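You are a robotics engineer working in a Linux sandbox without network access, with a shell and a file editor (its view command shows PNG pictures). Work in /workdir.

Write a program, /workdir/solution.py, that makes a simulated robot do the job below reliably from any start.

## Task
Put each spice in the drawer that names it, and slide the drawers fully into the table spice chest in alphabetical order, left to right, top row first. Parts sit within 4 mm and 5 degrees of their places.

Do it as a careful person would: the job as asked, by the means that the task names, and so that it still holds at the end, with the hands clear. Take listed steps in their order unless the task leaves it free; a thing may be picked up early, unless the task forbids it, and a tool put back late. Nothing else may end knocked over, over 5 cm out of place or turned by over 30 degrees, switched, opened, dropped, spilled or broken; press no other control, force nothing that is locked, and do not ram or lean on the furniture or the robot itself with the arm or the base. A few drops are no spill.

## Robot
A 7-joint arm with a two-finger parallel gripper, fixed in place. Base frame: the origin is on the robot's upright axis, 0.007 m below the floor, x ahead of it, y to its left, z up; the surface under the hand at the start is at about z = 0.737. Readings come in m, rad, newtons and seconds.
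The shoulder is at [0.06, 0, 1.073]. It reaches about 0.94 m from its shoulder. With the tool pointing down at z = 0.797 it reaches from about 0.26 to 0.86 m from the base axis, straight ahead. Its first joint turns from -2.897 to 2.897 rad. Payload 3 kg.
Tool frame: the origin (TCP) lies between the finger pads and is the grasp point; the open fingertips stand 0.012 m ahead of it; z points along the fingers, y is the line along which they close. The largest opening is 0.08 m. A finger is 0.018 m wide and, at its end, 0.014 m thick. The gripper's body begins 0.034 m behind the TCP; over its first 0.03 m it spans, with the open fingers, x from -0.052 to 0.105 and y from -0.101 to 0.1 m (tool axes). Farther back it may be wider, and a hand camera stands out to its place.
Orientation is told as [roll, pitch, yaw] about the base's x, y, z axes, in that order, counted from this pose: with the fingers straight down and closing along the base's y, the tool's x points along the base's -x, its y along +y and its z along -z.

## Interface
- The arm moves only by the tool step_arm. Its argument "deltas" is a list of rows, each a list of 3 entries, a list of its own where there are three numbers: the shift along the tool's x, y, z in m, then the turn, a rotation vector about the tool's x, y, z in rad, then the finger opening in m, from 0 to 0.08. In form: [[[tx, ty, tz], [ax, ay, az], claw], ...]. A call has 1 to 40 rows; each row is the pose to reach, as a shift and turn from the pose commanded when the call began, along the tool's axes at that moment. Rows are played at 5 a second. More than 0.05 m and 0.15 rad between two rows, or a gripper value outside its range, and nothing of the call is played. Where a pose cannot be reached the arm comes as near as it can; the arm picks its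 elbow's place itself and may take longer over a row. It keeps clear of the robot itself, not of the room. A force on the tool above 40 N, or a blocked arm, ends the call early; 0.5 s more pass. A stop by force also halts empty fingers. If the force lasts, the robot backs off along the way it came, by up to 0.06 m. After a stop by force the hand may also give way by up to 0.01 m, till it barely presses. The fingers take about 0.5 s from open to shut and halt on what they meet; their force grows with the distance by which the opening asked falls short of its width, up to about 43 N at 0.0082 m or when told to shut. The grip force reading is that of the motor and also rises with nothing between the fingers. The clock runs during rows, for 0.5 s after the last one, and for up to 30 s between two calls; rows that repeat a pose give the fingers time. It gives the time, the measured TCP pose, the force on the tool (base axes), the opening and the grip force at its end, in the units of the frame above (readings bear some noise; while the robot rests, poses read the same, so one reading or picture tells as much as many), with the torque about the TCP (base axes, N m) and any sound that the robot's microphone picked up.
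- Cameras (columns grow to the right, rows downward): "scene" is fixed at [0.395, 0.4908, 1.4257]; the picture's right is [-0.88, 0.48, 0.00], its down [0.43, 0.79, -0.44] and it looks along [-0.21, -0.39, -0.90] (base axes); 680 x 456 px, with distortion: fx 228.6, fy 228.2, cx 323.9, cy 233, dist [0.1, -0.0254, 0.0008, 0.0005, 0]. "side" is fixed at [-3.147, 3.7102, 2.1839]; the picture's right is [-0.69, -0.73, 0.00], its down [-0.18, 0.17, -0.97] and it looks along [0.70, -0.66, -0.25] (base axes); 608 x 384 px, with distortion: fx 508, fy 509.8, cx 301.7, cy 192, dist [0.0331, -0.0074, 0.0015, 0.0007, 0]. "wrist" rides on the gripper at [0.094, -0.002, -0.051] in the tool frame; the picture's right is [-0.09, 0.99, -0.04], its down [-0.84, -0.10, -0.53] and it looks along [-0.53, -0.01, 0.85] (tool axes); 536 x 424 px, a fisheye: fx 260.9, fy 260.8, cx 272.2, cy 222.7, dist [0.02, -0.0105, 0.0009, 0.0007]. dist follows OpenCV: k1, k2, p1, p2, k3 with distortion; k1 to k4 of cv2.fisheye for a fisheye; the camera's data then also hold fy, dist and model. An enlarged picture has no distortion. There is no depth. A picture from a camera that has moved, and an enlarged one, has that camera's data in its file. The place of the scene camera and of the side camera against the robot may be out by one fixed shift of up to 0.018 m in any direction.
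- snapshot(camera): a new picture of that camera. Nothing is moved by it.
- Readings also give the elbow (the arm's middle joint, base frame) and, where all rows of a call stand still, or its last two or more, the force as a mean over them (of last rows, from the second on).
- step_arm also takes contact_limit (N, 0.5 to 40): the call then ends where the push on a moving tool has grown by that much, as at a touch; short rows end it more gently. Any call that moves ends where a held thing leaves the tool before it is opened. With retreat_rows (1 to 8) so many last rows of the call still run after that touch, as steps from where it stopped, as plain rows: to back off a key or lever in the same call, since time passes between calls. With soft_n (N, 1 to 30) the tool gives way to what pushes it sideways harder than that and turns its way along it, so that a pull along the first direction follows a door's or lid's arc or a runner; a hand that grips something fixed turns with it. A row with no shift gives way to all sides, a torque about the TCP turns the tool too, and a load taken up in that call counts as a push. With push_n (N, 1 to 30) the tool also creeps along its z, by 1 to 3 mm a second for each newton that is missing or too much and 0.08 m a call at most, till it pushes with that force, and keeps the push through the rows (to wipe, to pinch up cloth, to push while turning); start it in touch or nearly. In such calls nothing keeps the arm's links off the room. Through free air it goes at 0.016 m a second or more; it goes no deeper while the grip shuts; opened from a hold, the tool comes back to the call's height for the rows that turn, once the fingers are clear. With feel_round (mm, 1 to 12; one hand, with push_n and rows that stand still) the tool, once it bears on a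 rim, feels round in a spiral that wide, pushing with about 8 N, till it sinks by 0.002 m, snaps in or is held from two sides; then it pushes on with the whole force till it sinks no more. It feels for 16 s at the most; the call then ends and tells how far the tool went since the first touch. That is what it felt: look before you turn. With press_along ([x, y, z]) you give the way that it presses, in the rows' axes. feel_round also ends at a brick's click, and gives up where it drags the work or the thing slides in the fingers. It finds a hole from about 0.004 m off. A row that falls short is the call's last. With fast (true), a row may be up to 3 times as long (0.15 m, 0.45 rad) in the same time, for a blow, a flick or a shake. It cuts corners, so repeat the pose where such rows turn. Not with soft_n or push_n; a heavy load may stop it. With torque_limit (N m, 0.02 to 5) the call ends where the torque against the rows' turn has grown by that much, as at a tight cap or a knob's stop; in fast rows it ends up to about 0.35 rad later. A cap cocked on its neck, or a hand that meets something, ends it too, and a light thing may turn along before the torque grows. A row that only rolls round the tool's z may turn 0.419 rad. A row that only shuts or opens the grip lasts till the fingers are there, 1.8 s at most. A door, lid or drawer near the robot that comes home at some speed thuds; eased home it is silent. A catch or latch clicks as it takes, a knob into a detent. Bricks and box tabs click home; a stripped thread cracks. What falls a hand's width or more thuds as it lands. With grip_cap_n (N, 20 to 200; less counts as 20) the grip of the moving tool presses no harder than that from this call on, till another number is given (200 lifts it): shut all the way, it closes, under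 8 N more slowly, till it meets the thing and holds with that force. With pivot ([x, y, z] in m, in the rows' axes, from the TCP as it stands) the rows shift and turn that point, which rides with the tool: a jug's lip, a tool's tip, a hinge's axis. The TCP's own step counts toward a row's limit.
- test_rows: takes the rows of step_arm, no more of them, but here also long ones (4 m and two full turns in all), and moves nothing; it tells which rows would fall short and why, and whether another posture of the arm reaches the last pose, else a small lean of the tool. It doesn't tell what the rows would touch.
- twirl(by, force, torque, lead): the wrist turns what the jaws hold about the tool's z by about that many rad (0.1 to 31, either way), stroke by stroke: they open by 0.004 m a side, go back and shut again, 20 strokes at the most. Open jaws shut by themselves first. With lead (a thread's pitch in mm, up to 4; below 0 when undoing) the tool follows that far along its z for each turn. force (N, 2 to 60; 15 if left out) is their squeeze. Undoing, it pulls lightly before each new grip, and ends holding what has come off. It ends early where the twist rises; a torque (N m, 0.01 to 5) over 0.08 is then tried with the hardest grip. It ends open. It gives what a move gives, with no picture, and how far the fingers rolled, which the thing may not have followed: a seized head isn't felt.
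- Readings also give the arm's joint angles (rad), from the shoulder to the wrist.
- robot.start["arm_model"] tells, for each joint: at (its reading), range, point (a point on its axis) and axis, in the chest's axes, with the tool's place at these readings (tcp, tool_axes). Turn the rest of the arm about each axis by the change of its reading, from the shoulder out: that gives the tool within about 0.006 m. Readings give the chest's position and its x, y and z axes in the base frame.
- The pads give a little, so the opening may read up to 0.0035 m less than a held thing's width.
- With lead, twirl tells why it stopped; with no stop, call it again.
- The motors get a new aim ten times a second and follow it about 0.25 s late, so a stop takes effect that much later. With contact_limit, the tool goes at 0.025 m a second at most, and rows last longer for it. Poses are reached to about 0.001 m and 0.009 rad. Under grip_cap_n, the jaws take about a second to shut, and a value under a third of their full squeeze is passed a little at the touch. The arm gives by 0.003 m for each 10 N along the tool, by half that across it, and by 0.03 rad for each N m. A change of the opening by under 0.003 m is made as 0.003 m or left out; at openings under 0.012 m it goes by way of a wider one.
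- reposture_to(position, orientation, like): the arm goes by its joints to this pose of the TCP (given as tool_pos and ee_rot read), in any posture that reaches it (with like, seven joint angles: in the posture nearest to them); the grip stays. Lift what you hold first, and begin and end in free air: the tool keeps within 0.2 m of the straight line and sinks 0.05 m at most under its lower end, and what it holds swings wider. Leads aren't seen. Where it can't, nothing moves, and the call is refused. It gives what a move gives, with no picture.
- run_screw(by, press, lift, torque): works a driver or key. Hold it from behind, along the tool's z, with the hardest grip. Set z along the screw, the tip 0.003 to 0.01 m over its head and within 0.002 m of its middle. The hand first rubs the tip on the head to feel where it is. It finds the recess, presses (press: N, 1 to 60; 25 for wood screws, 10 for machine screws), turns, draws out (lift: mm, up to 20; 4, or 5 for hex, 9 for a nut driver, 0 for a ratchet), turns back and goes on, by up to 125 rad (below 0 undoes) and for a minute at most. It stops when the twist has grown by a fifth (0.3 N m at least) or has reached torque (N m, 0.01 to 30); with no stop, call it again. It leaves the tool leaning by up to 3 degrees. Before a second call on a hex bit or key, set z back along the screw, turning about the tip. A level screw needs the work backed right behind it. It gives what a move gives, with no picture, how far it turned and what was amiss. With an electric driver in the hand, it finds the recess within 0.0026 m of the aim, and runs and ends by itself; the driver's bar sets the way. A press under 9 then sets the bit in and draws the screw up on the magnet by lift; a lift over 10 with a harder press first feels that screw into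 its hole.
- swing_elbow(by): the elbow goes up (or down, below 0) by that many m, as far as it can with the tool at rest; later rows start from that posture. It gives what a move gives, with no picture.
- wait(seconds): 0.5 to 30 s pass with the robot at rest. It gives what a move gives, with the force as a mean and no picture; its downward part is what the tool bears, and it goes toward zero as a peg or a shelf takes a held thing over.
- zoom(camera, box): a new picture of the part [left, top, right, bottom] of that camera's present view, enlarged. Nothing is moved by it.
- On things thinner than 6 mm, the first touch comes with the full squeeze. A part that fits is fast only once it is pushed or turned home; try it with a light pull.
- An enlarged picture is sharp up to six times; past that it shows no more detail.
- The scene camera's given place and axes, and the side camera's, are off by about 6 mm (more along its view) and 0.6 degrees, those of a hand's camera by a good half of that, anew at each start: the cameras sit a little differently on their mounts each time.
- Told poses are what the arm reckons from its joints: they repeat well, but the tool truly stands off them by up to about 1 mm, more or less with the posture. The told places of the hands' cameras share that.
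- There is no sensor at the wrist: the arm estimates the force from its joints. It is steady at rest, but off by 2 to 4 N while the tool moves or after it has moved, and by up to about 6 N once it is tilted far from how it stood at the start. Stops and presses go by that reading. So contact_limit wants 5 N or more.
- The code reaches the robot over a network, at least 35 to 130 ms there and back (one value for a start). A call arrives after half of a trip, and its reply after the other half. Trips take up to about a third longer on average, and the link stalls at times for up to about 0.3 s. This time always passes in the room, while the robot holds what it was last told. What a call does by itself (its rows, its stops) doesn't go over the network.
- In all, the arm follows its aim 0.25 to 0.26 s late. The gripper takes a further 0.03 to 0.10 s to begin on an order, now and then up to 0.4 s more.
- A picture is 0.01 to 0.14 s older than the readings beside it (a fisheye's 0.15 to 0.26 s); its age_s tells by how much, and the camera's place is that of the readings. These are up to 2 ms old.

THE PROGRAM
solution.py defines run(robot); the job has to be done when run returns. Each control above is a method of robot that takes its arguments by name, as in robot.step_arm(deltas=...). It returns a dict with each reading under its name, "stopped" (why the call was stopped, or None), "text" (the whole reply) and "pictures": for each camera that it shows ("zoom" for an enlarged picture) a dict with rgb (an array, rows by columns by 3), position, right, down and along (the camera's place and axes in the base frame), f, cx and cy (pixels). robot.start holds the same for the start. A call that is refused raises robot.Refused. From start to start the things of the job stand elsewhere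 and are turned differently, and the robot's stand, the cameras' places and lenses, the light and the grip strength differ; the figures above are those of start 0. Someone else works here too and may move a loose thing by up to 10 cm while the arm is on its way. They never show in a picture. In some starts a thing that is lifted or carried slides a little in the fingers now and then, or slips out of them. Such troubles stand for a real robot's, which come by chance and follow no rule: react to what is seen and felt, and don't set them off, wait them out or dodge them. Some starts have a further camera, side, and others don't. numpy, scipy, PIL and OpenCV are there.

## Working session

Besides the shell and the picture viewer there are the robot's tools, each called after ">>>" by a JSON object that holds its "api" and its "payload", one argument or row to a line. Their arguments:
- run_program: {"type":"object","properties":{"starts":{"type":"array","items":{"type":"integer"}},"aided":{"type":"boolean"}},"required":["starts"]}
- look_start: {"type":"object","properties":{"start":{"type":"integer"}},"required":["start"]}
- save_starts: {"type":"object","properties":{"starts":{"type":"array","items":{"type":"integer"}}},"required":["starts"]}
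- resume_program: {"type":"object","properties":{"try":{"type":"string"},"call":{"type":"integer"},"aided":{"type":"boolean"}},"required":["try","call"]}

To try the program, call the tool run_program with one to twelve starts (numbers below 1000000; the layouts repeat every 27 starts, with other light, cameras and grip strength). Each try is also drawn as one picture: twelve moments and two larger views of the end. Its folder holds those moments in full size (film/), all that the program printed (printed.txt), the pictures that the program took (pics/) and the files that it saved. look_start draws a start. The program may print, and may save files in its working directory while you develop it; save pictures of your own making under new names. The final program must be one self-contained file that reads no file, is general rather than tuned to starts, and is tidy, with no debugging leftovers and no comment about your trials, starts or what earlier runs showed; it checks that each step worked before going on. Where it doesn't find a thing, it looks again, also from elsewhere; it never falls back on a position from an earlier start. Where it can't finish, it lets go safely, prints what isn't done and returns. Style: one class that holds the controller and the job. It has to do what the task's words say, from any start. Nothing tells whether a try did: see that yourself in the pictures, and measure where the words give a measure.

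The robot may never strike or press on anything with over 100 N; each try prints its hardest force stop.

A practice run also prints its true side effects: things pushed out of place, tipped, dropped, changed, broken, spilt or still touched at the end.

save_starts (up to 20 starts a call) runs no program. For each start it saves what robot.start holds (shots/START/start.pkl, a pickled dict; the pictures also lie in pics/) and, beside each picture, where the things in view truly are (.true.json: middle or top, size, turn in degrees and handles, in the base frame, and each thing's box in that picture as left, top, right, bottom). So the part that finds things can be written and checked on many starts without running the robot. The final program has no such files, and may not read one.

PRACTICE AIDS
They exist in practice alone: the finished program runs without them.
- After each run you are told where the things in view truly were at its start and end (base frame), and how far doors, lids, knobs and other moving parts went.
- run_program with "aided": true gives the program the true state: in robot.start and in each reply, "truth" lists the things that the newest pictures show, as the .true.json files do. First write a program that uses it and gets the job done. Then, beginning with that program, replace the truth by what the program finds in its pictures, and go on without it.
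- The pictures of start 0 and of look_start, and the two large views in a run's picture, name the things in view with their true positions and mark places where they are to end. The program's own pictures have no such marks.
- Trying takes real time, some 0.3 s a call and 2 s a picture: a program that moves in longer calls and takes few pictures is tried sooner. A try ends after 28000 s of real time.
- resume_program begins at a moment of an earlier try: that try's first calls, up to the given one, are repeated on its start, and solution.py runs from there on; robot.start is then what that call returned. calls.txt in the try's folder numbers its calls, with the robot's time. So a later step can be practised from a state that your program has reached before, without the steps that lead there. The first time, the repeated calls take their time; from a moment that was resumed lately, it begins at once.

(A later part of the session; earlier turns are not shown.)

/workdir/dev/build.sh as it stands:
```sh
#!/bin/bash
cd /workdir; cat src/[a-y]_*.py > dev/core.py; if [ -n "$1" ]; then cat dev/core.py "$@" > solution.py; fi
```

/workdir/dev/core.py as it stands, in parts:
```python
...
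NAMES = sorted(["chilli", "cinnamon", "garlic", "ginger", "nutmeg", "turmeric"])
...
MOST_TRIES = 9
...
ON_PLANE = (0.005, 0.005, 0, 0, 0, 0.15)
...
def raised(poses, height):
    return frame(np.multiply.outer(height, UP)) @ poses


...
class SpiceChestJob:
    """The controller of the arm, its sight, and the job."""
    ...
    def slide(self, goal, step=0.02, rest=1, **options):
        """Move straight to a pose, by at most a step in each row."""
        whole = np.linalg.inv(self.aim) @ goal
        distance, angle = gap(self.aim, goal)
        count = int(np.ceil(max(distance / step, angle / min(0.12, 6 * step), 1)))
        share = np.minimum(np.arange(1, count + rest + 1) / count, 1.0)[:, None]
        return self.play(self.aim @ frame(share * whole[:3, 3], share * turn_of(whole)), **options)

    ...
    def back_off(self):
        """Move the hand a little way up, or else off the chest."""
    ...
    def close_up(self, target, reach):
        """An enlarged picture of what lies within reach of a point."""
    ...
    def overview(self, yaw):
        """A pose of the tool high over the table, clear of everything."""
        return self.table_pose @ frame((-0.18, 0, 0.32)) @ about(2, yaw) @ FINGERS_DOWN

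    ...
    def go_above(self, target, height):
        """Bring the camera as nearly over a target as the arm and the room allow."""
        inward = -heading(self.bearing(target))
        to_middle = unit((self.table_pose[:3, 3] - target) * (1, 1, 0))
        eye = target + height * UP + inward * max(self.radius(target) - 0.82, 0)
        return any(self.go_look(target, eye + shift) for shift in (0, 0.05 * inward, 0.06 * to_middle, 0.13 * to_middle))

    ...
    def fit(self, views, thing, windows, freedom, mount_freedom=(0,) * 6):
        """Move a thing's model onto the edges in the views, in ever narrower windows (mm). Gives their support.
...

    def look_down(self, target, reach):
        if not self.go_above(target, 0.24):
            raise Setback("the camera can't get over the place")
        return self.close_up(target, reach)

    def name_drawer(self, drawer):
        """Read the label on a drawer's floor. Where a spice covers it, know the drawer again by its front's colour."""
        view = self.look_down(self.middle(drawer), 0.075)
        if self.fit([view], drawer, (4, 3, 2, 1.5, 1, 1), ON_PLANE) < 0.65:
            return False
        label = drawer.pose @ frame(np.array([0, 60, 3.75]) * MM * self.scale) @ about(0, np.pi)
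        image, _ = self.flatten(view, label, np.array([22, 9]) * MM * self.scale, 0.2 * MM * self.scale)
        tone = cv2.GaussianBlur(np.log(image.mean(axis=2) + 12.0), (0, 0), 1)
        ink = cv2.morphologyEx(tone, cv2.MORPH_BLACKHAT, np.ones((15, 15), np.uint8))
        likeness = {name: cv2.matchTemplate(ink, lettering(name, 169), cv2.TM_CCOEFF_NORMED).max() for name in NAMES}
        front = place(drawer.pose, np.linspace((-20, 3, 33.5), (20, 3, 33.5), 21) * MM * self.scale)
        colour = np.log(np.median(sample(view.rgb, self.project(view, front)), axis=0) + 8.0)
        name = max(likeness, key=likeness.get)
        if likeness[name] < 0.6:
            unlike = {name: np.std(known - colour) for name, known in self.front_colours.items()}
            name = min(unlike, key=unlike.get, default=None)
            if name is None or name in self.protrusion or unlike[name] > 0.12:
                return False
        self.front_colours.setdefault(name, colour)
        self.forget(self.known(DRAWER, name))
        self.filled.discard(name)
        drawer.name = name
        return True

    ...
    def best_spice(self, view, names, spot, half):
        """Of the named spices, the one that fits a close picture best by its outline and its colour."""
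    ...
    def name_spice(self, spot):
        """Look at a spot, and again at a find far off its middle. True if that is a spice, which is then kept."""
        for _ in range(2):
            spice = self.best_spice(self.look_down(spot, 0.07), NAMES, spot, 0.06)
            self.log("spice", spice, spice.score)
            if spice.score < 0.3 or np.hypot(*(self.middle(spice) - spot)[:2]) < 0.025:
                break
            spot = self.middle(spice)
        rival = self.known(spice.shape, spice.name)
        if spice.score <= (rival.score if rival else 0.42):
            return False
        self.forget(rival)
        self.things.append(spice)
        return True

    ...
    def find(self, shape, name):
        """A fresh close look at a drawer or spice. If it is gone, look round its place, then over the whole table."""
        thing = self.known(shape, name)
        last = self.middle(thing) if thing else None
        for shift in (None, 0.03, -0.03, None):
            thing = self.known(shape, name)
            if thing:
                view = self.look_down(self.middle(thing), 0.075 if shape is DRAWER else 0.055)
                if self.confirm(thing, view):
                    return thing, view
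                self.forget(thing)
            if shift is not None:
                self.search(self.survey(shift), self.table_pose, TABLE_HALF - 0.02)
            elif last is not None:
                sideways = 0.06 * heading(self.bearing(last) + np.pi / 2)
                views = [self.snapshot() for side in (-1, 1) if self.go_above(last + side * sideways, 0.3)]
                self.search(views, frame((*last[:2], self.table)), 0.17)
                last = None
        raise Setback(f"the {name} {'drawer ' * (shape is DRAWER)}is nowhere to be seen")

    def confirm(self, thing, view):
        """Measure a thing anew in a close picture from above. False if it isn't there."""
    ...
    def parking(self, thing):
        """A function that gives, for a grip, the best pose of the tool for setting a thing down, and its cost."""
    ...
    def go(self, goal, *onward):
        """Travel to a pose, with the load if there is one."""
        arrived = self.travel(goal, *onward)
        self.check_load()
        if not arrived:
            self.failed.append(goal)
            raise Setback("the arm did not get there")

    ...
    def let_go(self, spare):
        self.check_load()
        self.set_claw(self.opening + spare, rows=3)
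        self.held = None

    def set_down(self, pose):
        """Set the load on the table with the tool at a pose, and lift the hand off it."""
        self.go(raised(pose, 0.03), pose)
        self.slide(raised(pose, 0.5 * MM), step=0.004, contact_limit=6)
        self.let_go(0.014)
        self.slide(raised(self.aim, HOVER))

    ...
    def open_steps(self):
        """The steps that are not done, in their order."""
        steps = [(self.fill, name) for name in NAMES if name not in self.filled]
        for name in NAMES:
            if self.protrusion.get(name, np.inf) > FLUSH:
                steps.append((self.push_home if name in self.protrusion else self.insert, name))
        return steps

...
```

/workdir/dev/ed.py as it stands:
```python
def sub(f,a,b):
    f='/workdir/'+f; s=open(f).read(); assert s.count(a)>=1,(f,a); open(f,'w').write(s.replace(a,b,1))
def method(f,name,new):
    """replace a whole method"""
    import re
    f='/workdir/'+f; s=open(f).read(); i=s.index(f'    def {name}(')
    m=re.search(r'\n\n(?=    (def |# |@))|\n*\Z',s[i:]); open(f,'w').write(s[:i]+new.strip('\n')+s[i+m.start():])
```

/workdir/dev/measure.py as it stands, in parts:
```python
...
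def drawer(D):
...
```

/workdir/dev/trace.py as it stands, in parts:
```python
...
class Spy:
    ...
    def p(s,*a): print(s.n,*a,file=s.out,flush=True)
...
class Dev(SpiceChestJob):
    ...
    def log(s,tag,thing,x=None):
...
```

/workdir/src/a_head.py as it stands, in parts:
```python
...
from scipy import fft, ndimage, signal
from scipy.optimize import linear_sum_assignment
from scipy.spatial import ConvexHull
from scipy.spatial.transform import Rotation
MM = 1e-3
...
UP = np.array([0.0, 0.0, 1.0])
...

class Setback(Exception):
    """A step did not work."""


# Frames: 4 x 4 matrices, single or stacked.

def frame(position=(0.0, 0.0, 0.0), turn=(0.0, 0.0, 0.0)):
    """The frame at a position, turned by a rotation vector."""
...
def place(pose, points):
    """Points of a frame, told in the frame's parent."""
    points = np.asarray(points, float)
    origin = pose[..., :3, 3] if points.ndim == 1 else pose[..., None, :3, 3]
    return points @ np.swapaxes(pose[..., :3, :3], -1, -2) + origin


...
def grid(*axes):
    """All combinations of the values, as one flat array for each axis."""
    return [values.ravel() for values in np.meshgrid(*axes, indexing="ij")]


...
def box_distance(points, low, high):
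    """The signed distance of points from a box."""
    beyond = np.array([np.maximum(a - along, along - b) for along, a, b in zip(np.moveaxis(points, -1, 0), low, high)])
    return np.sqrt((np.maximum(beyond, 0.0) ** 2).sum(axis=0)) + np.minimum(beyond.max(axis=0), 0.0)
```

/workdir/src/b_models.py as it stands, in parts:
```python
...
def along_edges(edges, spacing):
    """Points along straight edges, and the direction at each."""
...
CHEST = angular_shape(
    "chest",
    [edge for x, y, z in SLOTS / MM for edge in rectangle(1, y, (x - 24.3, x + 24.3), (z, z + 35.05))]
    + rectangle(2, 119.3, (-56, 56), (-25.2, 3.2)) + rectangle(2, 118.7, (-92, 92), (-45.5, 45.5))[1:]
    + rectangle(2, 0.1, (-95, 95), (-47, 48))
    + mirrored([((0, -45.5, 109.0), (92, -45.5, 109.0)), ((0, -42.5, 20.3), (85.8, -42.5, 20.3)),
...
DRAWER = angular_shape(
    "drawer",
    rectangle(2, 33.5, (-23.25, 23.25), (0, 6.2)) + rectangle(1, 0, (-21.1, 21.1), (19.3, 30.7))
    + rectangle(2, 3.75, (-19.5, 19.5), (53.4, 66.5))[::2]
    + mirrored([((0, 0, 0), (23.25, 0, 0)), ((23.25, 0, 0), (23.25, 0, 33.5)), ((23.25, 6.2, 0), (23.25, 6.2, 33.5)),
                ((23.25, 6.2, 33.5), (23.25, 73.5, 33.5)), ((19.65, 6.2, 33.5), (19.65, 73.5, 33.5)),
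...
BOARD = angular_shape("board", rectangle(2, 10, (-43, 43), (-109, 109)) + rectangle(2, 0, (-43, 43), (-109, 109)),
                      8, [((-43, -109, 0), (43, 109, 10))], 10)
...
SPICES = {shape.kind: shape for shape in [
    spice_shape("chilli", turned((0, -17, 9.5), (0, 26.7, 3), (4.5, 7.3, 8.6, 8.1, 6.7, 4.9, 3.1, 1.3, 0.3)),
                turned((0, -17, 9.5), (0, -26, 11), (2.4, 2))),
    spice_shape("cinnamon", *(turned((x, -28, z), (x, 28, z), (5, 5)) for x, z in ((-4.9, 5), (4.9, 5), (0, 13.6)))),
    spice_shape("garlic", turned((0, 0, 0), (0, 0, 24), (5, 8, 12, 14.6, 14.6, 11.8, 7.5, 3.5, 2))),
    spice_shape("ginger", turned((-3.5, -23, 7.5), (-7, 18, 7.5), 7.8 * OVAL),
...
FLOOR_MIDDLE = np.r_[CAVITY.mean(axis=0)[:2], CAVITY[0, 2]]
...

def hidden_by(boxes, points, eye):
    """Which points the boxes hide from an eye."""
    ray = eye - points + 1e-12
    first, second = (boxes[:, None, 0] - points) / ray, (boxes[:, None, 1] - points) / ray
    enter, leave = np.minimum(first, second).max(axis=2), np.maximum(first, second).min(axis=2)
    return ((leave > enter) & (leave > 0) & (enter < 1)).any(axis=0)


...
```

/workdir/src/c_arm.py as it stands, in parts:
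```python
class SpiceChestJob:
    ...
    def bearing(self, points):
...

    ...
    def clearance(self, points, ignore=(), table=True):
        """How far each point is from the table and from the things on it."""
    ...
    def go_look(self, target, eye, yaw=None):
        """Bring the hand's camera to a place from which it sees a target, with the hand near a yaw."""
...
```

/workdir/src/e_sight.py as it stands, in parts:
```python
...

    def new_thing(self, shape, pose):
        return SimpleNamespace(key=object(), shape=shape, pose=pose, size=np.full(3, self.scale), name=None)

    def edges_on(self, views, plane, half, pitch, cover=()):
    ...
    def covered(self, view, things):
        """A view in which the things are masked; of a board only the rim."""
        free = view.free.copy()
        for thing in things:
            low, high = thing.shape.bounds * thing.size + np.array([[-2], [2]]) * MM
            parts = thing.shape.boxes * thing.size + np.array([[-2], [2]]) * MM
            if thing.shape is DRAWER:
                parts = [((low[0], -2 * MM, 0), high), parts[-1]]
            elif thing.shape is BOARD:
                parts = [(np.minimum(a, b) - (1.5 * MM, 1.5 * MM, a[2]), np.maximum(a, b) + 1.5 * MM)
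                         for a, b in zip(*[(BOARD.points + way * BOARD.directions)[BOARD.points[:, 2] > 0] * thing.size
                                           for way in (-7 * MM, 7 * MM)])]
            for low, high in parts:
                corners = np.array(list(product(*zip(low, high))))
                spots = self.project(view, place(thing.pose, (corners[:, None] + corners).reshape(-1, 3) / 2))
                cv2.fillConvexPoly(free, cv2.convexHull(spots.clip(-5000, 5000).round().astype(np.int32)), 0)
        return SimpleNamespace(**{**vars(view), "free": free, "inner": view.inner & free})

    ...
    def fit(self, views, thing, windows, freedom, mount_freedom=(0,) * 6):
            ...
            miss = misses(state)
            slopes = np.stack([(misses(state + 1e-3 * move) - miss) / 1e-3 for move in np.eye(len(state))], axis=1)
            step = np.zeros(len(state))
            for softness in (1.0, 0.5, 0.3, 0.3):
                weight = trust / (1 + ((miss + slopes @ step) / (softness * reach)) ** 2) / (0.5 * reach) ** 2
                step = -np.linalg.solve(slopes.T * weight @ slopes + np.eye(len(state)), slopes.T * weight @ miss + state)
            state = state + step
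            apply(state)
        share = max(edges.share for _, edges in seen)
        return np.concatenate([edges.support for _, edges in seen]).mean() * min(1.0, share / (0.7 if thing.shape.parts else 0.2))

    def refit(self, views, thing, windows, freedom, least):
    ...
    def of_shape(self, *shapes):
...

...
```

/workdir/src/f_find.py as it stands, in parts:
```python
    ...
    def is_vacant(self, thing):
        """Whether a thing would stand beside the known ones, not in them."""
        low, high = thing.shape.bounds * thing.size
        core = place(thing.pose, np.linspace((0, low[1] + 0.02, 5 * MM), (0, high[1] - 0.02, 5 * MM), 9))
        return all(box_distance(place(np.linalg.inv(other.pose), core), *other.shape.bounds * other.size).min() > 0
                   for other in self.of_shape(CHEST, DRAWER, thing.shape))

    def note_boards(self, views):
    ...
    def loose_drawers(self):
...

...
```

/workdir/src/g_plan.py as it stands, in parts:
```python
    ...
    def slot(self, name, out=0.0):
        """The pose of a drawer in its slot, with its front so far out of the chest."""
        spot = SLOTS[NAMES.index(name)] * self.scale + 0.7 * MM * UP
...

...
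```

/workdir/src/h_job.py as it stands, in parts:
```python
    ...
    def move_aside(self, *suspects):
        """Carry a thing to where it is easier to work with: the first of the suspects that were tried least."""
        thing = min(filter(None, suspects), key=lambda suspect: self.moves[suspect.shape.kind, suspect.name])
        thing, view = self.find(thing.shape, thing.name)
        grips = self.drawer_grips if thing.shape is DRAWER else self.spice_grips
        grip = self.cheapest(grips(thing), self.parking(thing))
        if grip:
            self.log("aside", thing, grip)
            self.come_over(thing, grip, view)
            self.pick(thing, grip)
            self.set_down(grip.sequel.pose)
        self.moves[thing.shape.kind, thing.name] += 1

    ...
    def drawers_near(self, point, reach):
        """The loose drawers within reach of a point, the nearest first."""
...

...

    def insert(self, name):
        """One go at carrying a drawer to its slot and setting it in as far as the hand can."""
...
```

```bash
cd /workdir && cat src/g_plan.py dev/trace.py dev/rep.py dev/ed.py
```

```text
    # Choosing grips. A grip has the tool's pose, the opening before it, the thing's width in it,
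    # the thing's pose in the hand and a cost.

    def usable(self, thing, poses, openings, widths, in_hand, costs):
        """Yield the grips that the hand can come down to and shut on the thing alone, the cheapest first."""
        touching = [] if thing.shape is DRAWER else [thing, *self.of_shape(BOARD)]
        stages = [(0.0, openings, touching, 1.0), (0.0, widths, [thing, *touching], 1e-3),
                  (0.02, openings, touching, 1e-3), (0.04, openings, touching, 1e-3), (HOVER, openings, touching, 0.3)]
        unchecked, checked = np.argsort(costs)[:np.isfinite(costs).sum()], []
        while len(unchecked):
            batch, unchecked = unchecked[:250], unchecked[250:]
            for height, spans, may_touch, weight in stages:
                if len(batch):
                    costs[batch] += weight * self.effort(raised(poses[batch], height), spans[batch], may_touch)
                    batch = batch[np.isfinite(costs[batch])]
            checked = sorted([*checked, *batch], key=costs.item)
            while checked and costs[checked[0]] <= costs[unchecked[:1]].min(initial=np.inf):
                k = checked.pop(0)
                yield SimpleNamespace(
                    pose=poses[k], opening=openings[k], width=widths[k], in_hand=in_hand[k], cost=costs[k])

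    @staticmethod
    def pinches(spice, most_skew):
        """Ways for upright fingers to shut on a spice: across it, askew (it then turns to them) or by its ends.

        Gives for each the frame between the fingers, the spice's width there, its pose once pinched, and a cost.
        """
        breadth, length, _ = np.ptp(spice.shape.bounds, axis=0)
        body = spice.shape.parts[0] * spice.size
        core = place(spice.pose, np.average(body, axis=0, weights=(body[:, 0] - body[:, 0].mean()) ** 2))
        shifts = np.array([0, -3.5, 3.5, -7, 7] + [-14, 14] * int(is_long(spice.shape))) * MM
        spin, shift = grid(np.arange(24) * np.pi / 12, shifts)
        skew = wrap(spin - np.pi / 2, np.pi)
        costs = 25 * (shift / length) ** 2
        if is_long(spice.shape):
            by_ends = abs(skew) > 1.5
            costs += np.where(by_ends, 3.0, np.where(abs(skew) < most_skew, 2.5 * abs(skew), np.inf))
            costs += 150 * abs(shift * np.sin(skew))
            skew[by_ends] = 0.0
        else:
            costs += 2 * (length / breadth - 1) * abs(np.sin(skew))
            skew[:] = 0.0
        lengthwise = np.arctan2(-spice.pose[0, 1], spice.pose[1, 1])
        frames = frame(core) @ about(2, lengthwise + spin) @ frame(np.outer(shift, (1, 0, 0)))
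        rim = contour(spice.shape, spice.pose[2, :3])[0] * spice.size
        x, y, _ = np.moveaxis(place(np.linalg.inv(frames) @ spice.pose, rim), -1, 0)
        between = np.stack([abs(x) < 17 * MM, abs(x - 4 * MM) < 8 * MM, abs(x + 4 * MM) < 8 * MM])
        left, right = np.where(between, y, -1).max(axis=-1), np.where(between, y, 1).min(axis=-1)
        widths, ahead, behind = left - right
        taper = abs(ahead - behind) / (8 * MM)
        costs += np.where(taper > 1.2, np.inf, 2 * taper ** 2)
        pinched = frame(core) @ about(2, skew) @ frame(-core) @ spice.pose
        return frames @ frame(np.outer(left[0] + right[0], (0, 0.5, 0))), widths, pinched, costs

    def spice_grips(self, spice, most_skew=np.pi / 2):
        """Grips on a spice, with the hand leaning more or less and the fingertips just over the ground."""
        frames, widths, pinched, costs = self.pinches(spice, most_skew)
        index, tilt, roll, spare = grid(
            np.flatnonzero(np.isfinite(costs)), np.arange(-10, 11) * 0.08, (0, -0.13, 0.13), (0.024, 0.01))
        widths, openings = widths[index], np.minimum(widths[index] + spare, WIDE_OPEN)
        poses = frames[index] @ about(0, roll) @ about(1, tilt) @ FINGERS_DOWN
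        lift = np.full(len(poses), 3 * MM)
        for side, aside in product((-1, 1), np.linspace(widths / 2, openings / 2 + FINGER_THICKNESS, 8)):
            tips = place(poses, FINGERTIP + np.multiply.outer(side * aside, [(0, 1, 0)]))
            lift = np.maximum(lift, (self.ground(tips) + 1.8 * MM - tips[..., 2]).max(axis=1))
        costs = costs[index] + 1.2 * tilt ** 2 + 5 * abs(roll) + 0.6 * (spare < 0.02)
        costs += np.where(lift > 11 * MM, np.inf, (lift / 0.008) ** 2)
        poses = raised(poses, lift)
        in_hand = np.linalg.inv(poses) @ pinched[index]
        return self.usable(spice, poses, openings, widths, in_hand, costs)

    def drawer_grips(self, drawer, by_front=False):
        """Grips across a drawer's front end or, unless only those will do, anywhere across it or on one wall."""
        holds = [(0, 7, 22, 1, 46.5, 0.3)]
        if not by_front:
            holds += [(0, y, 22, 1, 46.5, 0.01 * abs(y - 30)) for y in (30, 48, 63)]
            holds += [(0, 77.2, 30, 0, 3.7, 1.5), (0, 3.1, 35, 0, 6.2, 2.0)]
            holds += [(x, y, 32, 1, 3.6, 1.8) for x in (-21.45, 21.45) for y in (25, 57)]
        index, flip, tilt, spare = grid(np.arange(len(holds)), (0, np.pi), np.arange(-8, 9) * 0.1, (0.022, 0.011))
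        holds = np.array(holds)[index]
        local = (frame(holds[:, :3] * MM * self.scale) @ about(2, holds[:, 3] * np.pi / 2 + flip)
                 @ about(1, tilt) @ FINGERS_DOWN)
        widths = holds[:, 4] * MM * self.scale
        costs = holds[:, 5] + 0.8 * tilt ** 2 + 0.4 * (spare < 0.02)
        return self.usable(drawer, drawer.pose @ local, widths + spare, widths, np.linalg.inv(local), costs)

    def release_over(self, drawer, spice, grip):
        """The tool's pose for letting a spice go as low in a drawer as the fingers allow, and its cost."""
        height = np.ptp(spice.shape.bounds[:, 2]) * self.scale
        if is_long(spice.shape):
            spin, tilt, roll = grid(np.add.outer((0, np.pi), (0, -0.16, 0.16)).ravel(), (0, -0.25, 0.25), (0, -0.2, 0.2))
            costs = 5 * abs(wrap(spin, np.pi)) + 3 * abs(tilt) + 3 * abs(roll)
        else:
            spin, tilt, roll = grid(np.arange(16) * np.pi / 8, np.arange(-2, 3) * 0.25, (0.0,))
            costs = 1.5 * abs(tilt)
        middle = place(grip.in_hand, spice.shape.bounds.mean(axis=0) * spice.size)
        lying = grip.pose @ grip.in_hand
        along = lying[:2, 1] if is_long(spice.shape) else grip.pose[:2, 1]
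        attitude = about(2, np.arctan2(along[0], along[1])) @ frame(turn=turn_of(grip.pose))
        lowest = FLOOR_MIDDLE * self.scale + (height / 2 + 3 * MM) * UP
        poses = drawer.pose @ frame(lowest) @ about(2, spin) @ attitude @ about(1, tilt) @ about(0, roll) @ frame(-middle)
        drops = np.arange(0, 50, 2) * MM
        fingers = np.vstack(self.outline_fingers(np.array([grip.width - 4 * MM, grip.width + 8 * MM])))
        room = self.clearance(place(raised(poses, drops[:, None]), fingers), [spice], table=False).min(axis=-1)
        drop = drops[np.minimum.accumulate(room[::-1] > 3 * MM)[::-1].argmax(axis=0)]
        poses = raised(poses, drop)
        costs += 50 * drop + self.effort(poses, grip.width + 8 * MM, [drawer], [spice])
        costs += 0.3 * self.effort(raised(poses, 0.07 - drop), grip.width + 8 * MM, ignore=[spice])
        costs[room[-1] <= 3 * MM] = np.inf
        best = costs.argmin()
        return SimpleNamespace(pose=poses[best], above=raised(poses[best], 0.07 - drop[best]), cost=costs[best])

    def slot(self, name, out=0.0):
        """The pose of a drawer in its slot, with its front so far out of the chest."""
        spot = SLOTS[NAMES.index(name)] * self.scale + 0.7 * MM * UP
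        return self.chest.pose @ frame(spot - np.multiply.outer(out, (0, 1, 0)))

    def resting(self, name, out):
        """The pose of a drawer left so far out of its slot. From half way out, its front sinks by the slot's play."""
        droop = 2 * MM / (73.5 * MM - out / self.scale) * (out > 38 * MM * self.scale)
        return raised(self.slot(name), -0.7 * MM) @ about(0, droop) @ frame((0, -out, 0))

    def is_barred(self, drawer):
        """Whether another loose drawer stands in a drawer's way into its slot."""
        way = self.slot(drawer.name, np.linspace(LINED_UP, LODGED, 4) * self.scale)
        body = place(way, box_skin(*DRAWER.bounds * self.scale, 0.01))
        ignore = [thing for thing in self.things if thing is drawer or thing not in self.loose_drawers()]
        return self.clearance(body, ignore, table=False).min() < 8 * MM

    def entry(self, drawer, grip):
        """How far a drawer in a grip stays out of its slot when the hand can go no farther, and the cost of that."""
        outs = np.array([LINED_UP / MM, 90, 70, 50, 45, 40, 35, 30]) * MM * self.scale
        poses = self.slot(drawer.name, outs) @ np.linalg.inv(grip.in_hand)
        costs = np.maximum.accumulate(self.effort(poses, grip.width + 8 * MM, ignore=[drawer])) + 50 * (outs - outs[-1])
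        costs[(outs > LODGED * self.scale) | self.is_barred(drawer)] = np.inf
        return SimpleNamespace(out=outs[costs.argmin()], cost=costs.min())

    def push(self, drawer, out):
        """The best pose of the shut fingers at a drawer's knob, in the drawer's frame, and its cost."""
        spin, tilt = grid(np.add.outer((0, np.pi), np.arange(-2, 3) * 0.12).ravel(), np.arange(2, 10) * 0.1)
        attitudes = about(0, tilt) @ about(2, np.pi / 2 + spin) @ FINGERS_DOWN
        tips = place(attitudes, FINGERTIP)
        lead = tips[np.arange(len(tips)), tips[..., 1].argmax(axis=1)]
        poses = frame(KNOB_TIP * self.scale - MM * UP - lead) @ attitudes
        costs = np.max([self.effort(self.slot(drawer.name, distance) @ poses, 0.0, ignore=[drawer])
                        for distance in np.linspace(-MM, out + 0.015, 5)], axis=0)
        costs += 2 * abs(wrap(spin, np.pi)) + abs(tilt - 0.5) + 0.5 * gap(self.aim, self.slot(drawer.name) @ poses)[1]
        return SimpleNamespace(pose=poses[costs.argmin()], cost=costs.min())

    @staticmethod
    def cheapest(grips, sequel):
        """The grip that costs least together with its sequel, or None. Grips much like a tried one are passed over."""
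        best, least, tried = None, np.inf, []
        for grip in grips:
            if grip.cost + 0.5 > least or len(tried) > 40:
                break
            if tried:
                distance, angle = gap(grip.pose, np.array(tried))
                if ((distance < 0.015) & (angle < 0.09)).any():
                    continue
            tried.append(grip.pose)
            grip.sequel = sequel(grip)
            if grip.cost + grip.sequel.cost < least:
                best, least = grip, grip.cost + grip.sequel.cost
        return best

    def free_spots(self, thing):
        """Poses on the table where a thing is easy to work with and out of the way, and their costs."""
        x, y = grid(*(np.arange(0.07 - half, half - 0.07, 0.025) for half in TABLE_HALF))
        spots = place(self.table_pose, np.stack([x, y, 0 * x], axis=1))
        others = [other for other in self.things if other is not thing]
        room = np.min([box_distance(place(np.linalg.inv(other.pose), spots + 5 * MM * UP), *other.shape.bounds * other.size)
                       - 0.06 * (other.shape is CHEST) for other in others], axis=0)
        lane = box_distance(place(np.linalg.inv(self.chest.pose), spots), (-0.1, -0.24, -1), (0.1, 0, 1))
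        costs = (2 * barrier(room, 0.06, 0.03) + barrier(lane, 0.05, 0.02) + ((self.radius(spots) - 0.53) / 0.13) ** 4
                 + 4 * np.linalg.norm(spots - self.middle(thing), axis=1))
        index, turn = grid(np.argsort(costs)[:8], np.arange(-3, 4) * 0.45)
        middle = thing.shape.bounds.mean(axis=0) * thing.size * (1, 1, 0)
        poses = frame(spots[index]) @ about(2, self.bearing(spots[index]) - np.pi / 2 + turn) @ frame(-middle)
        return poses, costs[index] + 0.3 * turn ** 2

    def parking(self, thing):
        """A function that gives, for a grip, the best pose of the tool for setting a thing down, and its cost."""
        spots, costs = self.free_spots(thing)
        if thing.shape is DRAWER:
            next_grip = frame(np.array([0, 10, 22]) * MM) @ about(0, 0.45) @ about(2, np.pi / 2) @ FINGERS_DOWN
            costs = costs + np.minimum(self.effort(spots @ next_grip, 0.07, ignore=[thing]), 6.0)

        def sequel(grip):
            lying = grip.pose @ grip.in_hand
            attitude = about(2, np.arctan2(lying[0, 1], lying[1, 1])) @ frame(turn=turn_of(lying))
            if thing.shape is DRAWER:
                attitude = np.eye(4)
            else:
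                attitude = raised(attitude, -place(attitude, np.vstack(thing.shape.parts) * thing.size)[:, 2].min())
            poses = spots @ attitude @ np.linalg.inv(grip.in_hand)
            total = costs + self.effort(poses, grip.opening, ignore=[thing])
            total += 0.3 * self.effort(raised(poses, HOVER), grip.opening, ignore=[thing])
            return SimpleNamespace(pose=poses[total.argmin()], cost=total.min())
        return sequel



import pickle, time as _t
np.set_printoptions(suppress=True,linewidth=200,precision=3)
FULL=dict(chilli='dried chilli',cinnamon='cinnamon bundle',garlic='small garlic bulb',ginger='ginger root',nutmeg='large nutmeg',turmeric='turmeric finger')
class Spy:
    def __init__(s,rb): s.rb=rb; s.start=rb.start; s.Refused=rb.Refused; s.truth={}; s.n=0; s.q=rb.start['joint angles']; s.last=None; s.out=open('log.txt','w'); s.see(rb.start)
    def see(s,r):
        for x in r.get('truth') or []: s.truth[x['name']]=dict(x,n=s.n)
    def __getattr__(s,k):
        def f(**a):
            r=getattr(s.rb,k)(**a); s.n+=1; s.see(r)
            if k=='test_rows':
                if 'short' in r['text']: s.p('  ?',r['text'][18:130],np.round(s.q,1))
                return r
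            if k=='reposture_to' and s.last!=k: s.p('  unwind',np.round(s.q,1))
            if k=='reposture_to' and np.abs(np.subtract(r['joint angles'],a['like'])).max()>.15: s.p('  unlike',np.round(a['like'],2),r['joint angles'])
            s.q=r.get('joint angles',s.q); s.last=k
            if r['stopped'] or 'short' in r['text'] or 'sound' in r['text']: s.p('  !',k,str(r['stopped']).replace('the force on the tool changed by as much as was asked','CONTACT').split('; the commanded')[0],round(r['opening'],4),[l[:150] for l in r['text'].split('\n') if 'short' in l or 'sound' in l],np.round(r['contact_force'],1),np.round(r['joint angles'],2))
            return r
        return f
    def p(s,*a): print(s.n,*a,file=s.out,flush=True)
def enc(v):
    d={k:x for k,x in vars(v).items() if k not in('slopes','inner')}; d['rgb']=cv2.imencode('.png',v.rgb)[1]; d['free']=cv2.imencode('.png',v.free)[1]; return d
class Dev(SpiceChestJob):
    kept=[]; lastview=None
    def as_view(s,*a,**k):
        s.lastview=v=super().as_view(*a,**k); v.n=s.robot.n; return v
    def log(s,tag,thing,x=None):
        k=thing.shape.kind; t=s.robot.truth.get('table spice chest' if k=='chest' else f'{thing.name} spice drawer' if k=='drawer' else FULL.get(k)); e=''
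        if t: e=f"err{((s.middle(thing)-t['centre'])@thing.pose[:3,:3]*1000).round(1)} yaw{np.degrees(wrap(yaw_of(thing.pose)-np.radians(t['yaw']))):.1f} tilt{np.degrees(np.arccos(np.clip(thing.pose[2,2],-1,1))):.1f}/{t['tilt']} age{s.robot.n-t['n']}"
        V=[x] if hasattr(x,'rgb') else x if isinstance(x,list) else [s.lastview]
        if tag=='refit' and (k=='drawer' and thing.name in s.protrusion): V=[]
        s.kept.append(dict(pose=thing.pose,tag=tag,name=thing.name,kind=k,n=s.robot.n,views=[enc(v) for v in V],truth=dict(s.robot.truth),tool=s.tool,joints=s.reply['joint angles'],things=[(t.shape.kind,t.name,t.pose,t.size) for t in s.things],state={k:getattr(s,k) for k in('scale','table','table_pose','mount_error','white')}))
        if tag=='slots': x=str({k[:3]:round(v*1000,1) for k,v in s.protrusion.items()}).replace('np.float64','')
        elif hasattr(x,'rgb') or isinstance(x,list): x=''
        elif hasattr(x,'in_hand'): x=f"cost{x.cost:.1f}+{x.sequel.cost:.1f} lean{np.arccos(min(1,-x.pose[2,2])):.2f} q7 {s.posture(x.pose[None]).roll[0]:.1f} r{s.radius(x.pose[:3,3]):.2f} w{x.width*1000:.0f} out{getattr(x.sequel,'out',0)*1000:.0f}"
        elif x is not None and not isinstance(x,str): x=np.round(np.array(x,float),4).tolist()
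        s.robot.p(tag,thing.name,'D'*(k=='drawer'),x,e,np.round(s.reply['contact_force'],1) if tag in('in','home') else '')
    def recover(s,*a):
        import sys; s.robot.p('SETBACK',sys.exc_info()[1]); return super().recover(*a)
def run(robot):
    j=Dev(Spy(robot))
    try: j.run()
    finally:
        pickle.dump(dict(kept=j.kept,start=dict(robot.start)),open('data.pkl','wb')); import resource; print('cpu',round(_t.process_time()),'MB',resource.getrusage(0).ru_maxrss//1024)
import sys,glob,re
for f in sorted(glob.glob(f'/workdir/runs/{sys.argv[1]}*/log.txt'),key=lambda f:int(re.search(r'start(\d+)',f)[1])):
    L=open(f).read().split('\n'); c=lambda w:sum(w in l for l in L)
    print('==',f.split('/')[-2],'unwind',c('unwind'),'test-short',c('  ?'),'aside',c('aside'),'pinch',c('pinch'))
    show=set()
    for i,l in enumerate(L):
        if 'SETB' in l: show|=set(range(i-int(sys.argv[2]) if len(sys.argv)>2 else i-2,i+1))
        elif '  !' in l and not ('CONTACT' in l and ' home ' in L[i+1] and float(L[i+1].split()[4])>-.003): show.add(i)
        elif 'unlike' in l or 'pinch' in l and float(l.split()[4])>.001: show.add(i)
    for i in sorted(show)[:24]: print(re.sub(r' +',' ',L[i])[:190])
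def sub(f,a,b):
    f='/workdir/'+f; s=open(f).read(); assert s.count(a)>=1,(f,a); open(f,'w').write(s.replace(a,b,1))
def method(f,name,new):
    """replace a whole method"""
    import re
    f='/workdir/'+f; s=open(f).read(); i=s.index(f'    def {name}(')
    m=re.search(r'\n\n(?=    (def |# |@))|\n*\Z',s[i:]); open(f,'w').write(s[:i]+new.strip('\n')+s[i+m.start():])
```

```bash
cd /workdir && cp -r src cache/src_before_tidy && awk 'length>120{print FILENAME":"FNR": "length": "$0}' src/*.py; grep -n "self.log" src/*.py | wc -l; python -m pyflakes --version; python -m pycodestyle --version; cat dev/mock.py | head -70
```

```text
src/b_models.py:117: 121:     points, directions = along_edges(np.vstack([part[hull.simplices] for part, hull in zip(shape.parts, hulls)]) / MM, 2)
src/c_arm.py:336: 125:         room = self.clearance(place(poses, skin), self.loose_drawers() + self.of_shape(BOARD, *SPICES.values()), table=False)
src/d_table.py:75: 121:         return any(self.go_look(target, eye + shift) for shift in (0, 0.05 * inward, 0.06 * to_middle, 0.13 * to_middle))
src/e_sight.py:81: 122:                 boxes = other.shape.boxes * other.size + np.array([[-2], [2]]) * MM * (1 if other.shape is DRAWER else -1)
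src/e_sight.py:101: 121:         return SimpleNamespace(local=local, normal=normal, spots=spots + normal * (offset * reach)[:, None], trust=trust,
src/e_sight.py:135: 122:                 step = -np.linalg.solve(slopes.T * weight @ slopes + np.eye(len(state)), slopes.T * weight @ miss + state)
src/e_sight.py:139: 130:         return np.concatenate([edges.support for _, edges in seen]).mean() * min(1.0, share / (0.7 if thing.shape.parts else 0.2))
src/f_find.py:36: 128:         looks = [(inward, rise, self.bearing(middle) + yaw) for rise, yaw in ((1.45, 2.9), (1.2, 1.45), (1.45, 0), (1.2, -1.4))]
src/f_find.py:163: 121:         return [thing for thing in self.of_shape(DRAWER) if thing.name not in self.protrusion and thing is not self.held]
src/f_find.py:196: 123:         """How much a drawer's floor shows of red patches and of shading aslant of its walls. An empty one shows little."""
src/g_plan.py:91: 121:             spin, tilt, roll = grid(np.add.outer((0, np.pi), (0, -0.16, 0.16)).ravel(), (0, -0.25, 0.25), (0, -0.2, 0.2))
src/g_plan.py:101: 122:         poses = drawer.pose @ frame(lowest) @ about(2, spin) @ attitude @ about(1, tilt) @ about(0, roll) @ frame(-middle)
src/g_plan.py:172: 124:         room = np.min([box_distance(place(np.linalg.inv(other.pose), spots + 5 * MM * UP), *other.shape.bounds * other.size)
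src/h_job.py:239: 122:             in_the_way = [other for other in self.drawers_near(self.slot(name, 0.07)[:3, 3], 0.11) if other is not drawer]
15
"""kinematic dry run of the planner on shuffled layouts"""
from dl import *
T=pickle.load(open('/workdir/dev/truths.pkl','rb'))
class R:
    class Refused(Exception): pass
    def __init__(s,st): s.start=st
class Sim(SpiceChestJob):
    def look_round(s): s.aim=s.tool=s.overview(0); s.sync()
    def sync(s): s.reply={'stopped':None,'joint angles':[0]*6+[s.posture(s.aim[None]).roll[0]]}
    def log(s,tag,t,x=None):
        if tag in('aside',): s.L.append(f"{tag}:{t.name[:3]}{'D'*(t.shape is DRAWER)}")
        if tag in('aside','fill','shelve'): s.g=x
    ov=None
    def play(s,poses,**o):
        if s.held and len(poses)>1:
            s.ov=s.ov or Counter(); kind='D' if s.held.shape is DRAWER else 's'
            P=place(poses@s.held.in_hand,box_skin(*s.held.shape.bounds*s.scale,.012)); s.ov[kind]+=len(P)
            for t in s.of_shape(CHEST,DRAWER,BOARD):
                if t.name!=s.held.name and 'contact_limit' not in o:
                    s.ov[kind+t.shape.kind[0]]+=int((box_distance(place(np.linalg.inv(t.pose),P)[...,:2],*(t.shape.bounds*t.size)[:,:2]).min(1)<0).sum())
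        s.aim=s.tool=poses[-1]; s.sync(); return True
    def in_reach(s,w): return True
    def unwind(s): s.look_round()
    def pick(s,t,g): s.g=g; super().pick(t,g)
    def set_claw(s,o,rows=2,**k): s.claw=o; s.opening=o or (s.g.width if rows==3 else 0)
    def close_up(s,*a): return None
    def covered(s,*a): return None
    def refit(s,*a): return True
    def check_neighbours(s): return True
    def find(s,shape,name):
        t=s.known(shape,name); s.opening=s.claw if not s.held else s.opening; s.look_down(s.middle(t),.07); return t,None
    def come_over(s,t,g,v): s.claw=s.opening=g.opening; s.go(raised(g.pose,HOVER),g.pose)
    def look_inside(s,name):
        d,_=s.find(DRAWER,name); sp=s.known(SPICES[name],name)
        if np.hypot(*(s.middle(sp)-place(d.pose,FLOOR_MIDDLE))[:2])<.01: s.filled.add(name); s.forget(sp)
    def line_up(s,d): return np.linalg.inv(d.in_hand)
    def measure_protrusion(s,name,views):
        if len(views)<2: s.L.append(f'views{len(views)}')
        s.known(DRAWER,name).pose=s.resting(name,s.protrusion[name])
    def push_home(s,name):
        ic=s.inspect_chest; s.inspect_chest=lambda:0
        try: super().push_home(name)
        finally: del s.inspect_chest
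        s.protrusion[name]=0; s.inspect_chest()
    def recover(s):
        import traceback
        e=sys.exc_info(); tb=traceback.extract_tb(e[2]); s.L.append(f"!{str(e[1])[:22]}@{'/'.join(f.name for f in tb[1:])}:{tb[-2].lineno}"); super().recover()
def layout(seed):
    rng=np.random.default_rng(seed); n=seed%27
    d=pickle.load(open(f'/workdir/data/{n}.pkl','rb')); d['n']=str(n); b=fulljob(d)
    j=Sim(R(d['start'])); j.L=[]
    for k in('scale','table','table_pose','chest'): setattr(j,k,getattr(b,k))
    j.things=b.of_shape(CHEST,BOARD); tr=T[n]
    j.chest.pose=j.chest.pose@frame((*rng.uniform(-.02,.02,2),0),(0,0,rng.uniform(-.1,.1)))
    spots=[(DRAWER,a,tr[f'{c} spice drawer']) for a,c in zip(NAMES,rng.permutation(NAMES))]+[(SPICES[a],a,tr[FULL[c]]) for a,c in zip(NAMES,rng.permutation(NAMES))]
    for shape,name,t in spots:
        for k in range(500):
            c=np.r_[t['centre'][:2]+rng.normal(size=2)*(.015+k*.0003),j.table]
            th=j.new_thing(shape,frame(c)@about(2,rng.uniform(0,7))@frame(-shape.bounds.mean(0)*(1,1,0))); th.name=name
            P=place(th.pose,box_skin(*shape.bounds*j.scale,.006)); g=j.ground(P,0)
            if j.radius(c)>(.85 if shape is DRAWER else .876) or np.ptp(g)>0 or shape is DRAWER and g[0]>j.table: continue
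            if j.clearance(P,j.of_shape(BOARD),table=False).min()<.012: continue
            th.pose[2,3]=g[0]; j.things.append(th); break
    return j
def one(seed):
    import io,contextlib
    t0=time.process_time(); j=layout(seed); o=io.StringIO()
    with contextlib.redirect_stdout(o):
        try: j.run()
        except Exception as e:
python3.13: No module named pyflakes
python3.13: No module named pycodestyle
```

```bash
cd /workdir && cat > /tmp/e.py <<'EOF'
import sys,glob; sys.path.insert(0,'dev')
from ed import *
sub('src/a_head.py','from scipy.optimize import linear_sum_assignment\n','')
sub('src/a_head.py','''class Setback(Exception):
    """A step did not work."""


''','')
for f in glob.glob('src/*.py'):
    s=open(f).read(); open(f,'w').write(s.replace('Setback','RuntimeError'))
sub('src/b_models.py','''    points, directions = along_edges(np.vstack([part[hull.simplices] for part, hull in zip(shape.parts, hulls)]) / MM, 2)
''','''    rims = np.vstack([part[hull.simplices] for part, hull in zip(shape.parts, hulls)])
    points, directions = along_edges(rims / MM, 2)
''')
sub('src/c_arm.py','''        room = self.clearance(place(poses, skin), self.loose_drawers() + self.of_shape(BOARD, *SPICES.values()), table=False)
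''','''        low_things = self.loose_drawers() + self.of_shape(BOARD, *SPICES.values())
        room = self.clearance(place(poses, skin), low_things, table=False)
''')
sub('src/d_table.py','''        return any(self.go_look(target, eye + shift) for shift in (0, 0.05 * inward, 0.06 * to_middle, 0.13 * to_middle))
''','''        shifts = (0, 0.05 * inward, 0.06 * to_middle, 0.13 * to_middle)
        return any(self.go_look(target, eye + shift) for shift in shifts)
''')
sub('src/e_sight.py','''                boxes = other.shape.boxes * other.size + np.array([[-2], [2]]) * MM * (1 if other.shape is DRAWER else -1)
''','''                boxes = other.shape.boxes * other.size + (MARGIN if other.shape is DRAWER else -MARGIN)
''')
sub('src/e_sight.py','''thing.size + np.array([[-2], [2]]) * MM''','thing.size + MARGIN')
sub('src/e_sight.py','''thing.size + np.array([[-2], [2]]) * MM''','thing.size + MARGIN')
sub('src/a_head.py','''FLUSH = ''','''MARGIN = np.array([[-2], [2]]) * MM
FLUSH = ''')
sub('src/e_sight.py','''        return SimpleNamespace(local=local, normal=normal, spots=spots + normal * (offset * reach)[:, None], trust=trust,
                               reach=reach, support''','''        return SimpleNamespace(local=local, normal=normal, spots=spots + normal * (offset * reach)[:, None],
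                               trust=trust, reach=reach, support''')
sub('src/e_sight.py','''                step = -np.linalg.solve(slopes.T * weight @ slopes + np.eye(len(state)), slopes.T * weight @ miss + state)
''','''                weighted = slopes.T * weight
                step = -np.linalg.solve(weighted @ slopes + np.eye(len(state)), weighted @ miss + state)
''')
sub('src/e_sight.py','''        share = max(edges.share for _, edges in seen)
        return np.concatenate([edges.support for _, edges in seen]).mean() * min(1.0, share / (0.7 if thing.shape.parts else 0.2))
''','''        in_sight = max(edges.share for _, edges in seen) / (0.7 if thing.shape.parts else 0.2)
        return np.concatenate([edges.support for _, edges in seen]).mean() * min(1.0, in_sight)
''')
sub('src/e_sight.py','''    def new_thing(self, shape, pose):
''','''    def new_thing(self, shape, pose):
        """A thing of a shape. Its key makes it equal to itself alone."""
''')
sub('src/f_find.py','''        looks = [(inward, rise, self.bearing(middle) + yaw) for rise, yaw in ((1.45, 2.9), (1.2, 1.45), (1.45, 0), (1.2, -1.4))]
''','''        looks = [(inward, rise, self.bearing(middle) + yaw)
                 for rise, yaw in ((1.45, 2.9), (1.2, 1.45), (1.45, 0), (1.2, -1.4))]
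''')
sub('src/f_find.py','''        return [thing for thing in self.of_shape(DRAWER) if thing.name not in self.protrusion and thing is not self.held]
''','''        return [drawer for drawer in self.of_shape(DRAWER)
                if drawer.name not in self.protrusion and drawer is not self.held]
''')
sub('src/f_find.py','''"""How much a drawer's floor shows of red patches and of shading aslant of its walls. An empty one shows little."""''',
 '''"""How much a drawer's floor shows of red patches and of slanting shades. An empty one shows little."""''')
sub('src/g_plan.py','''            spin, tilt, roll = grid(np.add.outer((0, np.pi), (0, -0.16, 0.16)).ravel(), (0, -0.25, 0.25), (0, -0.2, 0.2))
''','''            either_way = np.add.outer((0, np.pi), (0, -0.16, 0.16)).ravel()
            spin, tilt, roll = grid(either_way, (0, -0.25, 0.25), (0, -0.2, 0.2))
''')
sub('src/g_plan.py','''        lowest = FLOOR_MIDDLE * self.scale + (height / 2 + 3 * MM) * UP
        poses = drawer.pose @ frame(lowest) @ about''','''        lowest = drawer.pose @ frame(FLOOR_MIDDLE * self.scale + (height / 2 + 3 * MM) * UP)
        poses = lowest @ about''')
sub('src/g_plan.py','''        others = [other for other in self.things if other is not thing]
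        room = np.min([box_distance(place(np.linalg.inv(other.pose), spots + 5 * MM * UP), *other.shape.bounds * other.size)
                       - 0.06 * (other.shape is CHEST) for other in others], axis=0)
''','''        room = np.min([distance_from(other, spots + 5 * MM * UP) - 0.06 * (other.shape is CHEST)
                       for other in self.things if other is not thing], axis=0)
''')
sub('src/f_find.py','''        return all(box_distance(place(np.linalg.inv(other.pose), core), *other.shape.bounds * other.size).min() > 0
                   for other in self.of_shape(CHEST, DRAWER, thing.shape))
''','''        return all(distance_from(other, core).min() > 0 for other in self.of_shape(CHEST, DRAWER, thing.shape))
''')
sub('src/b_models.py','''def hidden_by(''','''def distance_from(thing, points):
    """The signed distance of points from a thing's bounding box."""
    return box_distance(place(np.linalg.inv(thing.pose), points), *thing.shape.bounds * thing.size)


def hidden_by(''')
sub('src/h_job.py','''            in_the_way = [other for other in self.drawers_near(self.slot(name, 0.07)[:3, 3], 0.11) if other is not drawer]
''','''            doorstep = self.slot(name, 0.07)[:3, 3]
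            in_the_way = [other for other in self.drawers_near(doorstep, 0.11) if other is not drawer]
''')
sub('src/h_job.py','min(filter(None, suspects), key','min(suspects, key')
EOF
python /tmp/e.py; awk 'length>120{print FILENAME":"FNR": "length": "$0}' src/*.py; grep -l Setback dev/*.py; cat dev/drop.py | head -60; ls runs | grep 019; cat dev/t8.py
```

```text
dev/core.py
dev/drop.py
dev/t_hand.py

class Drop(Dev):
    def run(s):
        s.look_round(); rng=np.random.default_rng(int(s.table*1e6)); modes=['board','edge','drawer','high','mouth','drawer']
        for name,mode in zip(NAMES,rng.permutation(modes)):
            try:
                d,v=s.find(DRAWER,name); G=s.drawer_grips(d,by_front=True)
                for k in range(40):
                    yaw=about(2,rng.uniform(0,7))@frame((0,-.04,0)); b=s.of_shape(BOARD)[k%2]
                    if mode=='board': P=b.pose@frame((0,rng.uniform(-.05,.05),.035))@yaw
                    elif mode=='edge': P=b.pose@frame((rng.choice([-1,1])*rng.uniform(.045,.07),rng.uniform(-.05,.05),.035))@yaw
                    elif mode=='drawer':
                        o=[x for x in s.loose_drawers() if x is not d and x.name>name] or [x for x in s.loose_drawers() if x is not d]; o=o[k%len(o)]
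                        P=frame(s.middle(o)+.035*UP+heading(rng.uniform(0,7))*rng.uniform(.02,.05))@yaw
                    elif mode=='high': P=s.slot(NAMES[k%3],.11)
                    else: P=s.slot(NAMES[k%3],.082*s.scale)
                    g=s.cheapest(G,lambda g:SimpleNamespace(cost=s.effort((P@np.linalg.inv(g.in_hand))[None],.06,ignore=[d])[0]))
                    if g: break
                s.come_over(d,g,v); s.pick(d,g); s.go(P@np.linalg.inv(g.in_hand)); s.let_go(.014); s.back_off()
                last=s.middle(d); last[2]=s.table+.02; V=[]
                for off in (0*UP,*(.09*heading(s.bearing(last)+a) for a in (1.9,-1.9))):
                    if s.go_look(last,last+.24*UP+off): V.append(s.close_up(last,.11))
                s.log('drop',d,V); s.robot.p(mode)
                t=s.robot.truth[f'{name} spice drawer']; d.pose=frame(t['centre'])@about(2,np.radians(t['yaw']))@frame((0,-.032,-.017))
            except Setback as e: s.recover()
Dev=Drop
019_start13
019_start16
019_start22
from dl import *
ims=[];L=[]
for run in sorted(glob.glob('/workdir/runs/019*')):
    d=kept(os.path.basename(run))
    for k in d['kept']:
        if k['tag']=='drop':
            j,t,V=restore(d,k); tr=k['truth'][f"{k['name']} spice drawer"]
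            ims.append(bgr(V[0].rgb)); L.append(f"{run[-2:]} {k['name']} tilt{tr['tilt']} z{(tr['centre'][2]-j.table)*1000:.0f} off{np.hypot(*(j.middle(t)-tr['centre'])[:2])*1000:.0f}")
montage(ims,6,'/workdir/view/a.png',.45,L)
```

```bash
cd /workdir && cat > /tmp/e.py <<'EOF'
import sys,glob; sys.path.insert(0,'dev')
from ed import *
method('src/h_job.py','recover','''
    def park(self):
        """Set the load down on a free spot of the table."""
        grip = SimpleNamespace(pose=self.aim, in_hand=self.held.in_hand, opening=self.opening + 0.014)
        spot = self.parking(self.held)(grip)
        if not np.isfinite(spot.cost):
            raise RuntimeError("there is no room to set it down")
        self.set_down(spot.pose)

    def recover(self):
        """After a setback, get the hand clear and set down what it holds: on a free spot, or else right below."""
        self.back_off()
        for _ in range(3):
            if self.held and not self.attempt(self.park):
                self.back_off()
        if self.held:
            self.slide(raised(self.aim, self.table - self.held.pose[2, 3]), step=0.005, contact_limit=6)
            self.held = None
            self.let_go(0.014)
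            self.back_off()

    def attempt(self, action, *names):
        """Try an action, and tell of a setback. True if there was none."""
        try:
            action(*names)
        except (RuntimeError, ValueError, self.robot.Refused) as setback:
            print(f"Setback ({', '.join([action.__name__.replace('_', ' '), *names])}): {setback}")
            return False
        return True
''')
method('src/h_job.py','run','''
    def withdraw(self):
        self.go(self.overview(0.0))

    def run(self):
        """Do the job, and tell what is left undone."""
        self.attempt(self.look_round)
        while self.chest and (steps := [step for step in self.open_steps() if self.tries[step] < MOST_TRIES]):
            self.tries[steps[0]] += 1
            if not self.attempt(*steps[0]):
                self.attempt(self.recover)
        self.attempt(self.withdraw)
        for action, name in self.open_steps():
            print(f"Not done: {action.__name__.replace('_', ' ')} the {name} drawer")
''')
sub('src/f_find.py','''    def look_down(self, target, reach):
        if not self.go_above(target, 0.24):
            raise RuntimeError("the camera can't get over the place")
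        return self.close_up(target, reach)
''','''    def look_down(self, target, reach):
        """A close picture of a place from above, or None if the camera can't get there."""
        return self.close_up(target, reach) if self.go_above(target, 0.24) else None
''')
sub('src/f_find.py','''        if self.fit([view], drawer, (4, 3, 2, 1.5, 1, 1), ON_PLANE) < 0.65:''','''        if not view or self.fit([view], drawer, (4, 3, 2, 1.5, 1, 1), ON_PLANE) < 0.65:''')
sub('src/f_find.py','''            spice = self.best_spice(self.look_down(spot, 0.07), NAMES, spot, 0.06)
''','''            view = self.look_down(spot, 0.07)
            if not view:
                return False
            spice = self.best_spice(view, NAMES, spot, 0.06)
''')
sub('src/f_find.py','''                if self.confirm(thing, view):
''','''                if not view:
                    raise RuntimeError("the camera can't get over the place")
                if self.confirm(thing, view):
''')
sub('dev/trace.py','''    def recover(s,*a):
        import sys; s.robot.p('SETBACK',sys.exc_info()[1]); return super().recover(*a)
''','''    def attempt(s,action,*a):
        import functools,traceback
        @functools.wraps(action)
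        def f(*a):
            try: action(*a)
            except Exception as e:
                s.robot.p('SETBACK',e,'' if type(e) is RuntimeError else traceback.format_exc()); raise
        return super().attempt(f,*a)
''')
open('dev/final.sh','w').write('''#!/bin/bash
cd /workdir; dev/build.sh; { sed '/^ *self\\.log(/d' dev/core.py; printf '\\n\\ndef run(robot):\\n    SpiceChestJob(robot).run()\\n'; } > solution.py; python -m py_compile solution.py; awk 'length>120' solution.py; wc -l solution.py
''')
EOF
python /tmp/e.py; chmod +x dev/final.sh; dev/final.sh; tail -30 solution.py; grep -n "log(" solution.py | grep -v np.log
```

```text
1774 solution.py
        self.go(way[0], way[-1])
        self.play(np.array([*way, way[-1]]), contact_limit=7)
        self.slide(self.slot(name, out + 0.012) @ push.pose)
        self.inspect_chest()

    def open_steps(self):
        """The steps that are not done, in their order."""
        steps = [(self.fill, name) for name in NAMES if name not in self.filled]
        for name in NAMES:
            if self.protrusion.get(name, np.inf) > FLUSH:
                steps.append((self.push_home if name in self.protrusion else self.insert, name))
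        return steps

    def withdraw(self):
        self.go(self.overview(0.0))

    def run(self):
        """Do the job, and tell what is left undone."""
        self.attempt(self.look_round)
        while self.chest and (steps := [step for step in self.open_steps() if self.tries[step] < MOST_TRIES]):
            self.tries[steps[0]] += 1
            if not self.attempt(*steps[0]):
                self.attempt(self.recover)
        self.attempt(self.withdraw)
        for action, name in self.open_steps():
            print(f"Not done: {action.__name__.replace('_', ' ')} the {name} drawer")


def run(robot):
    SpiceChestJob(robot).run()
```

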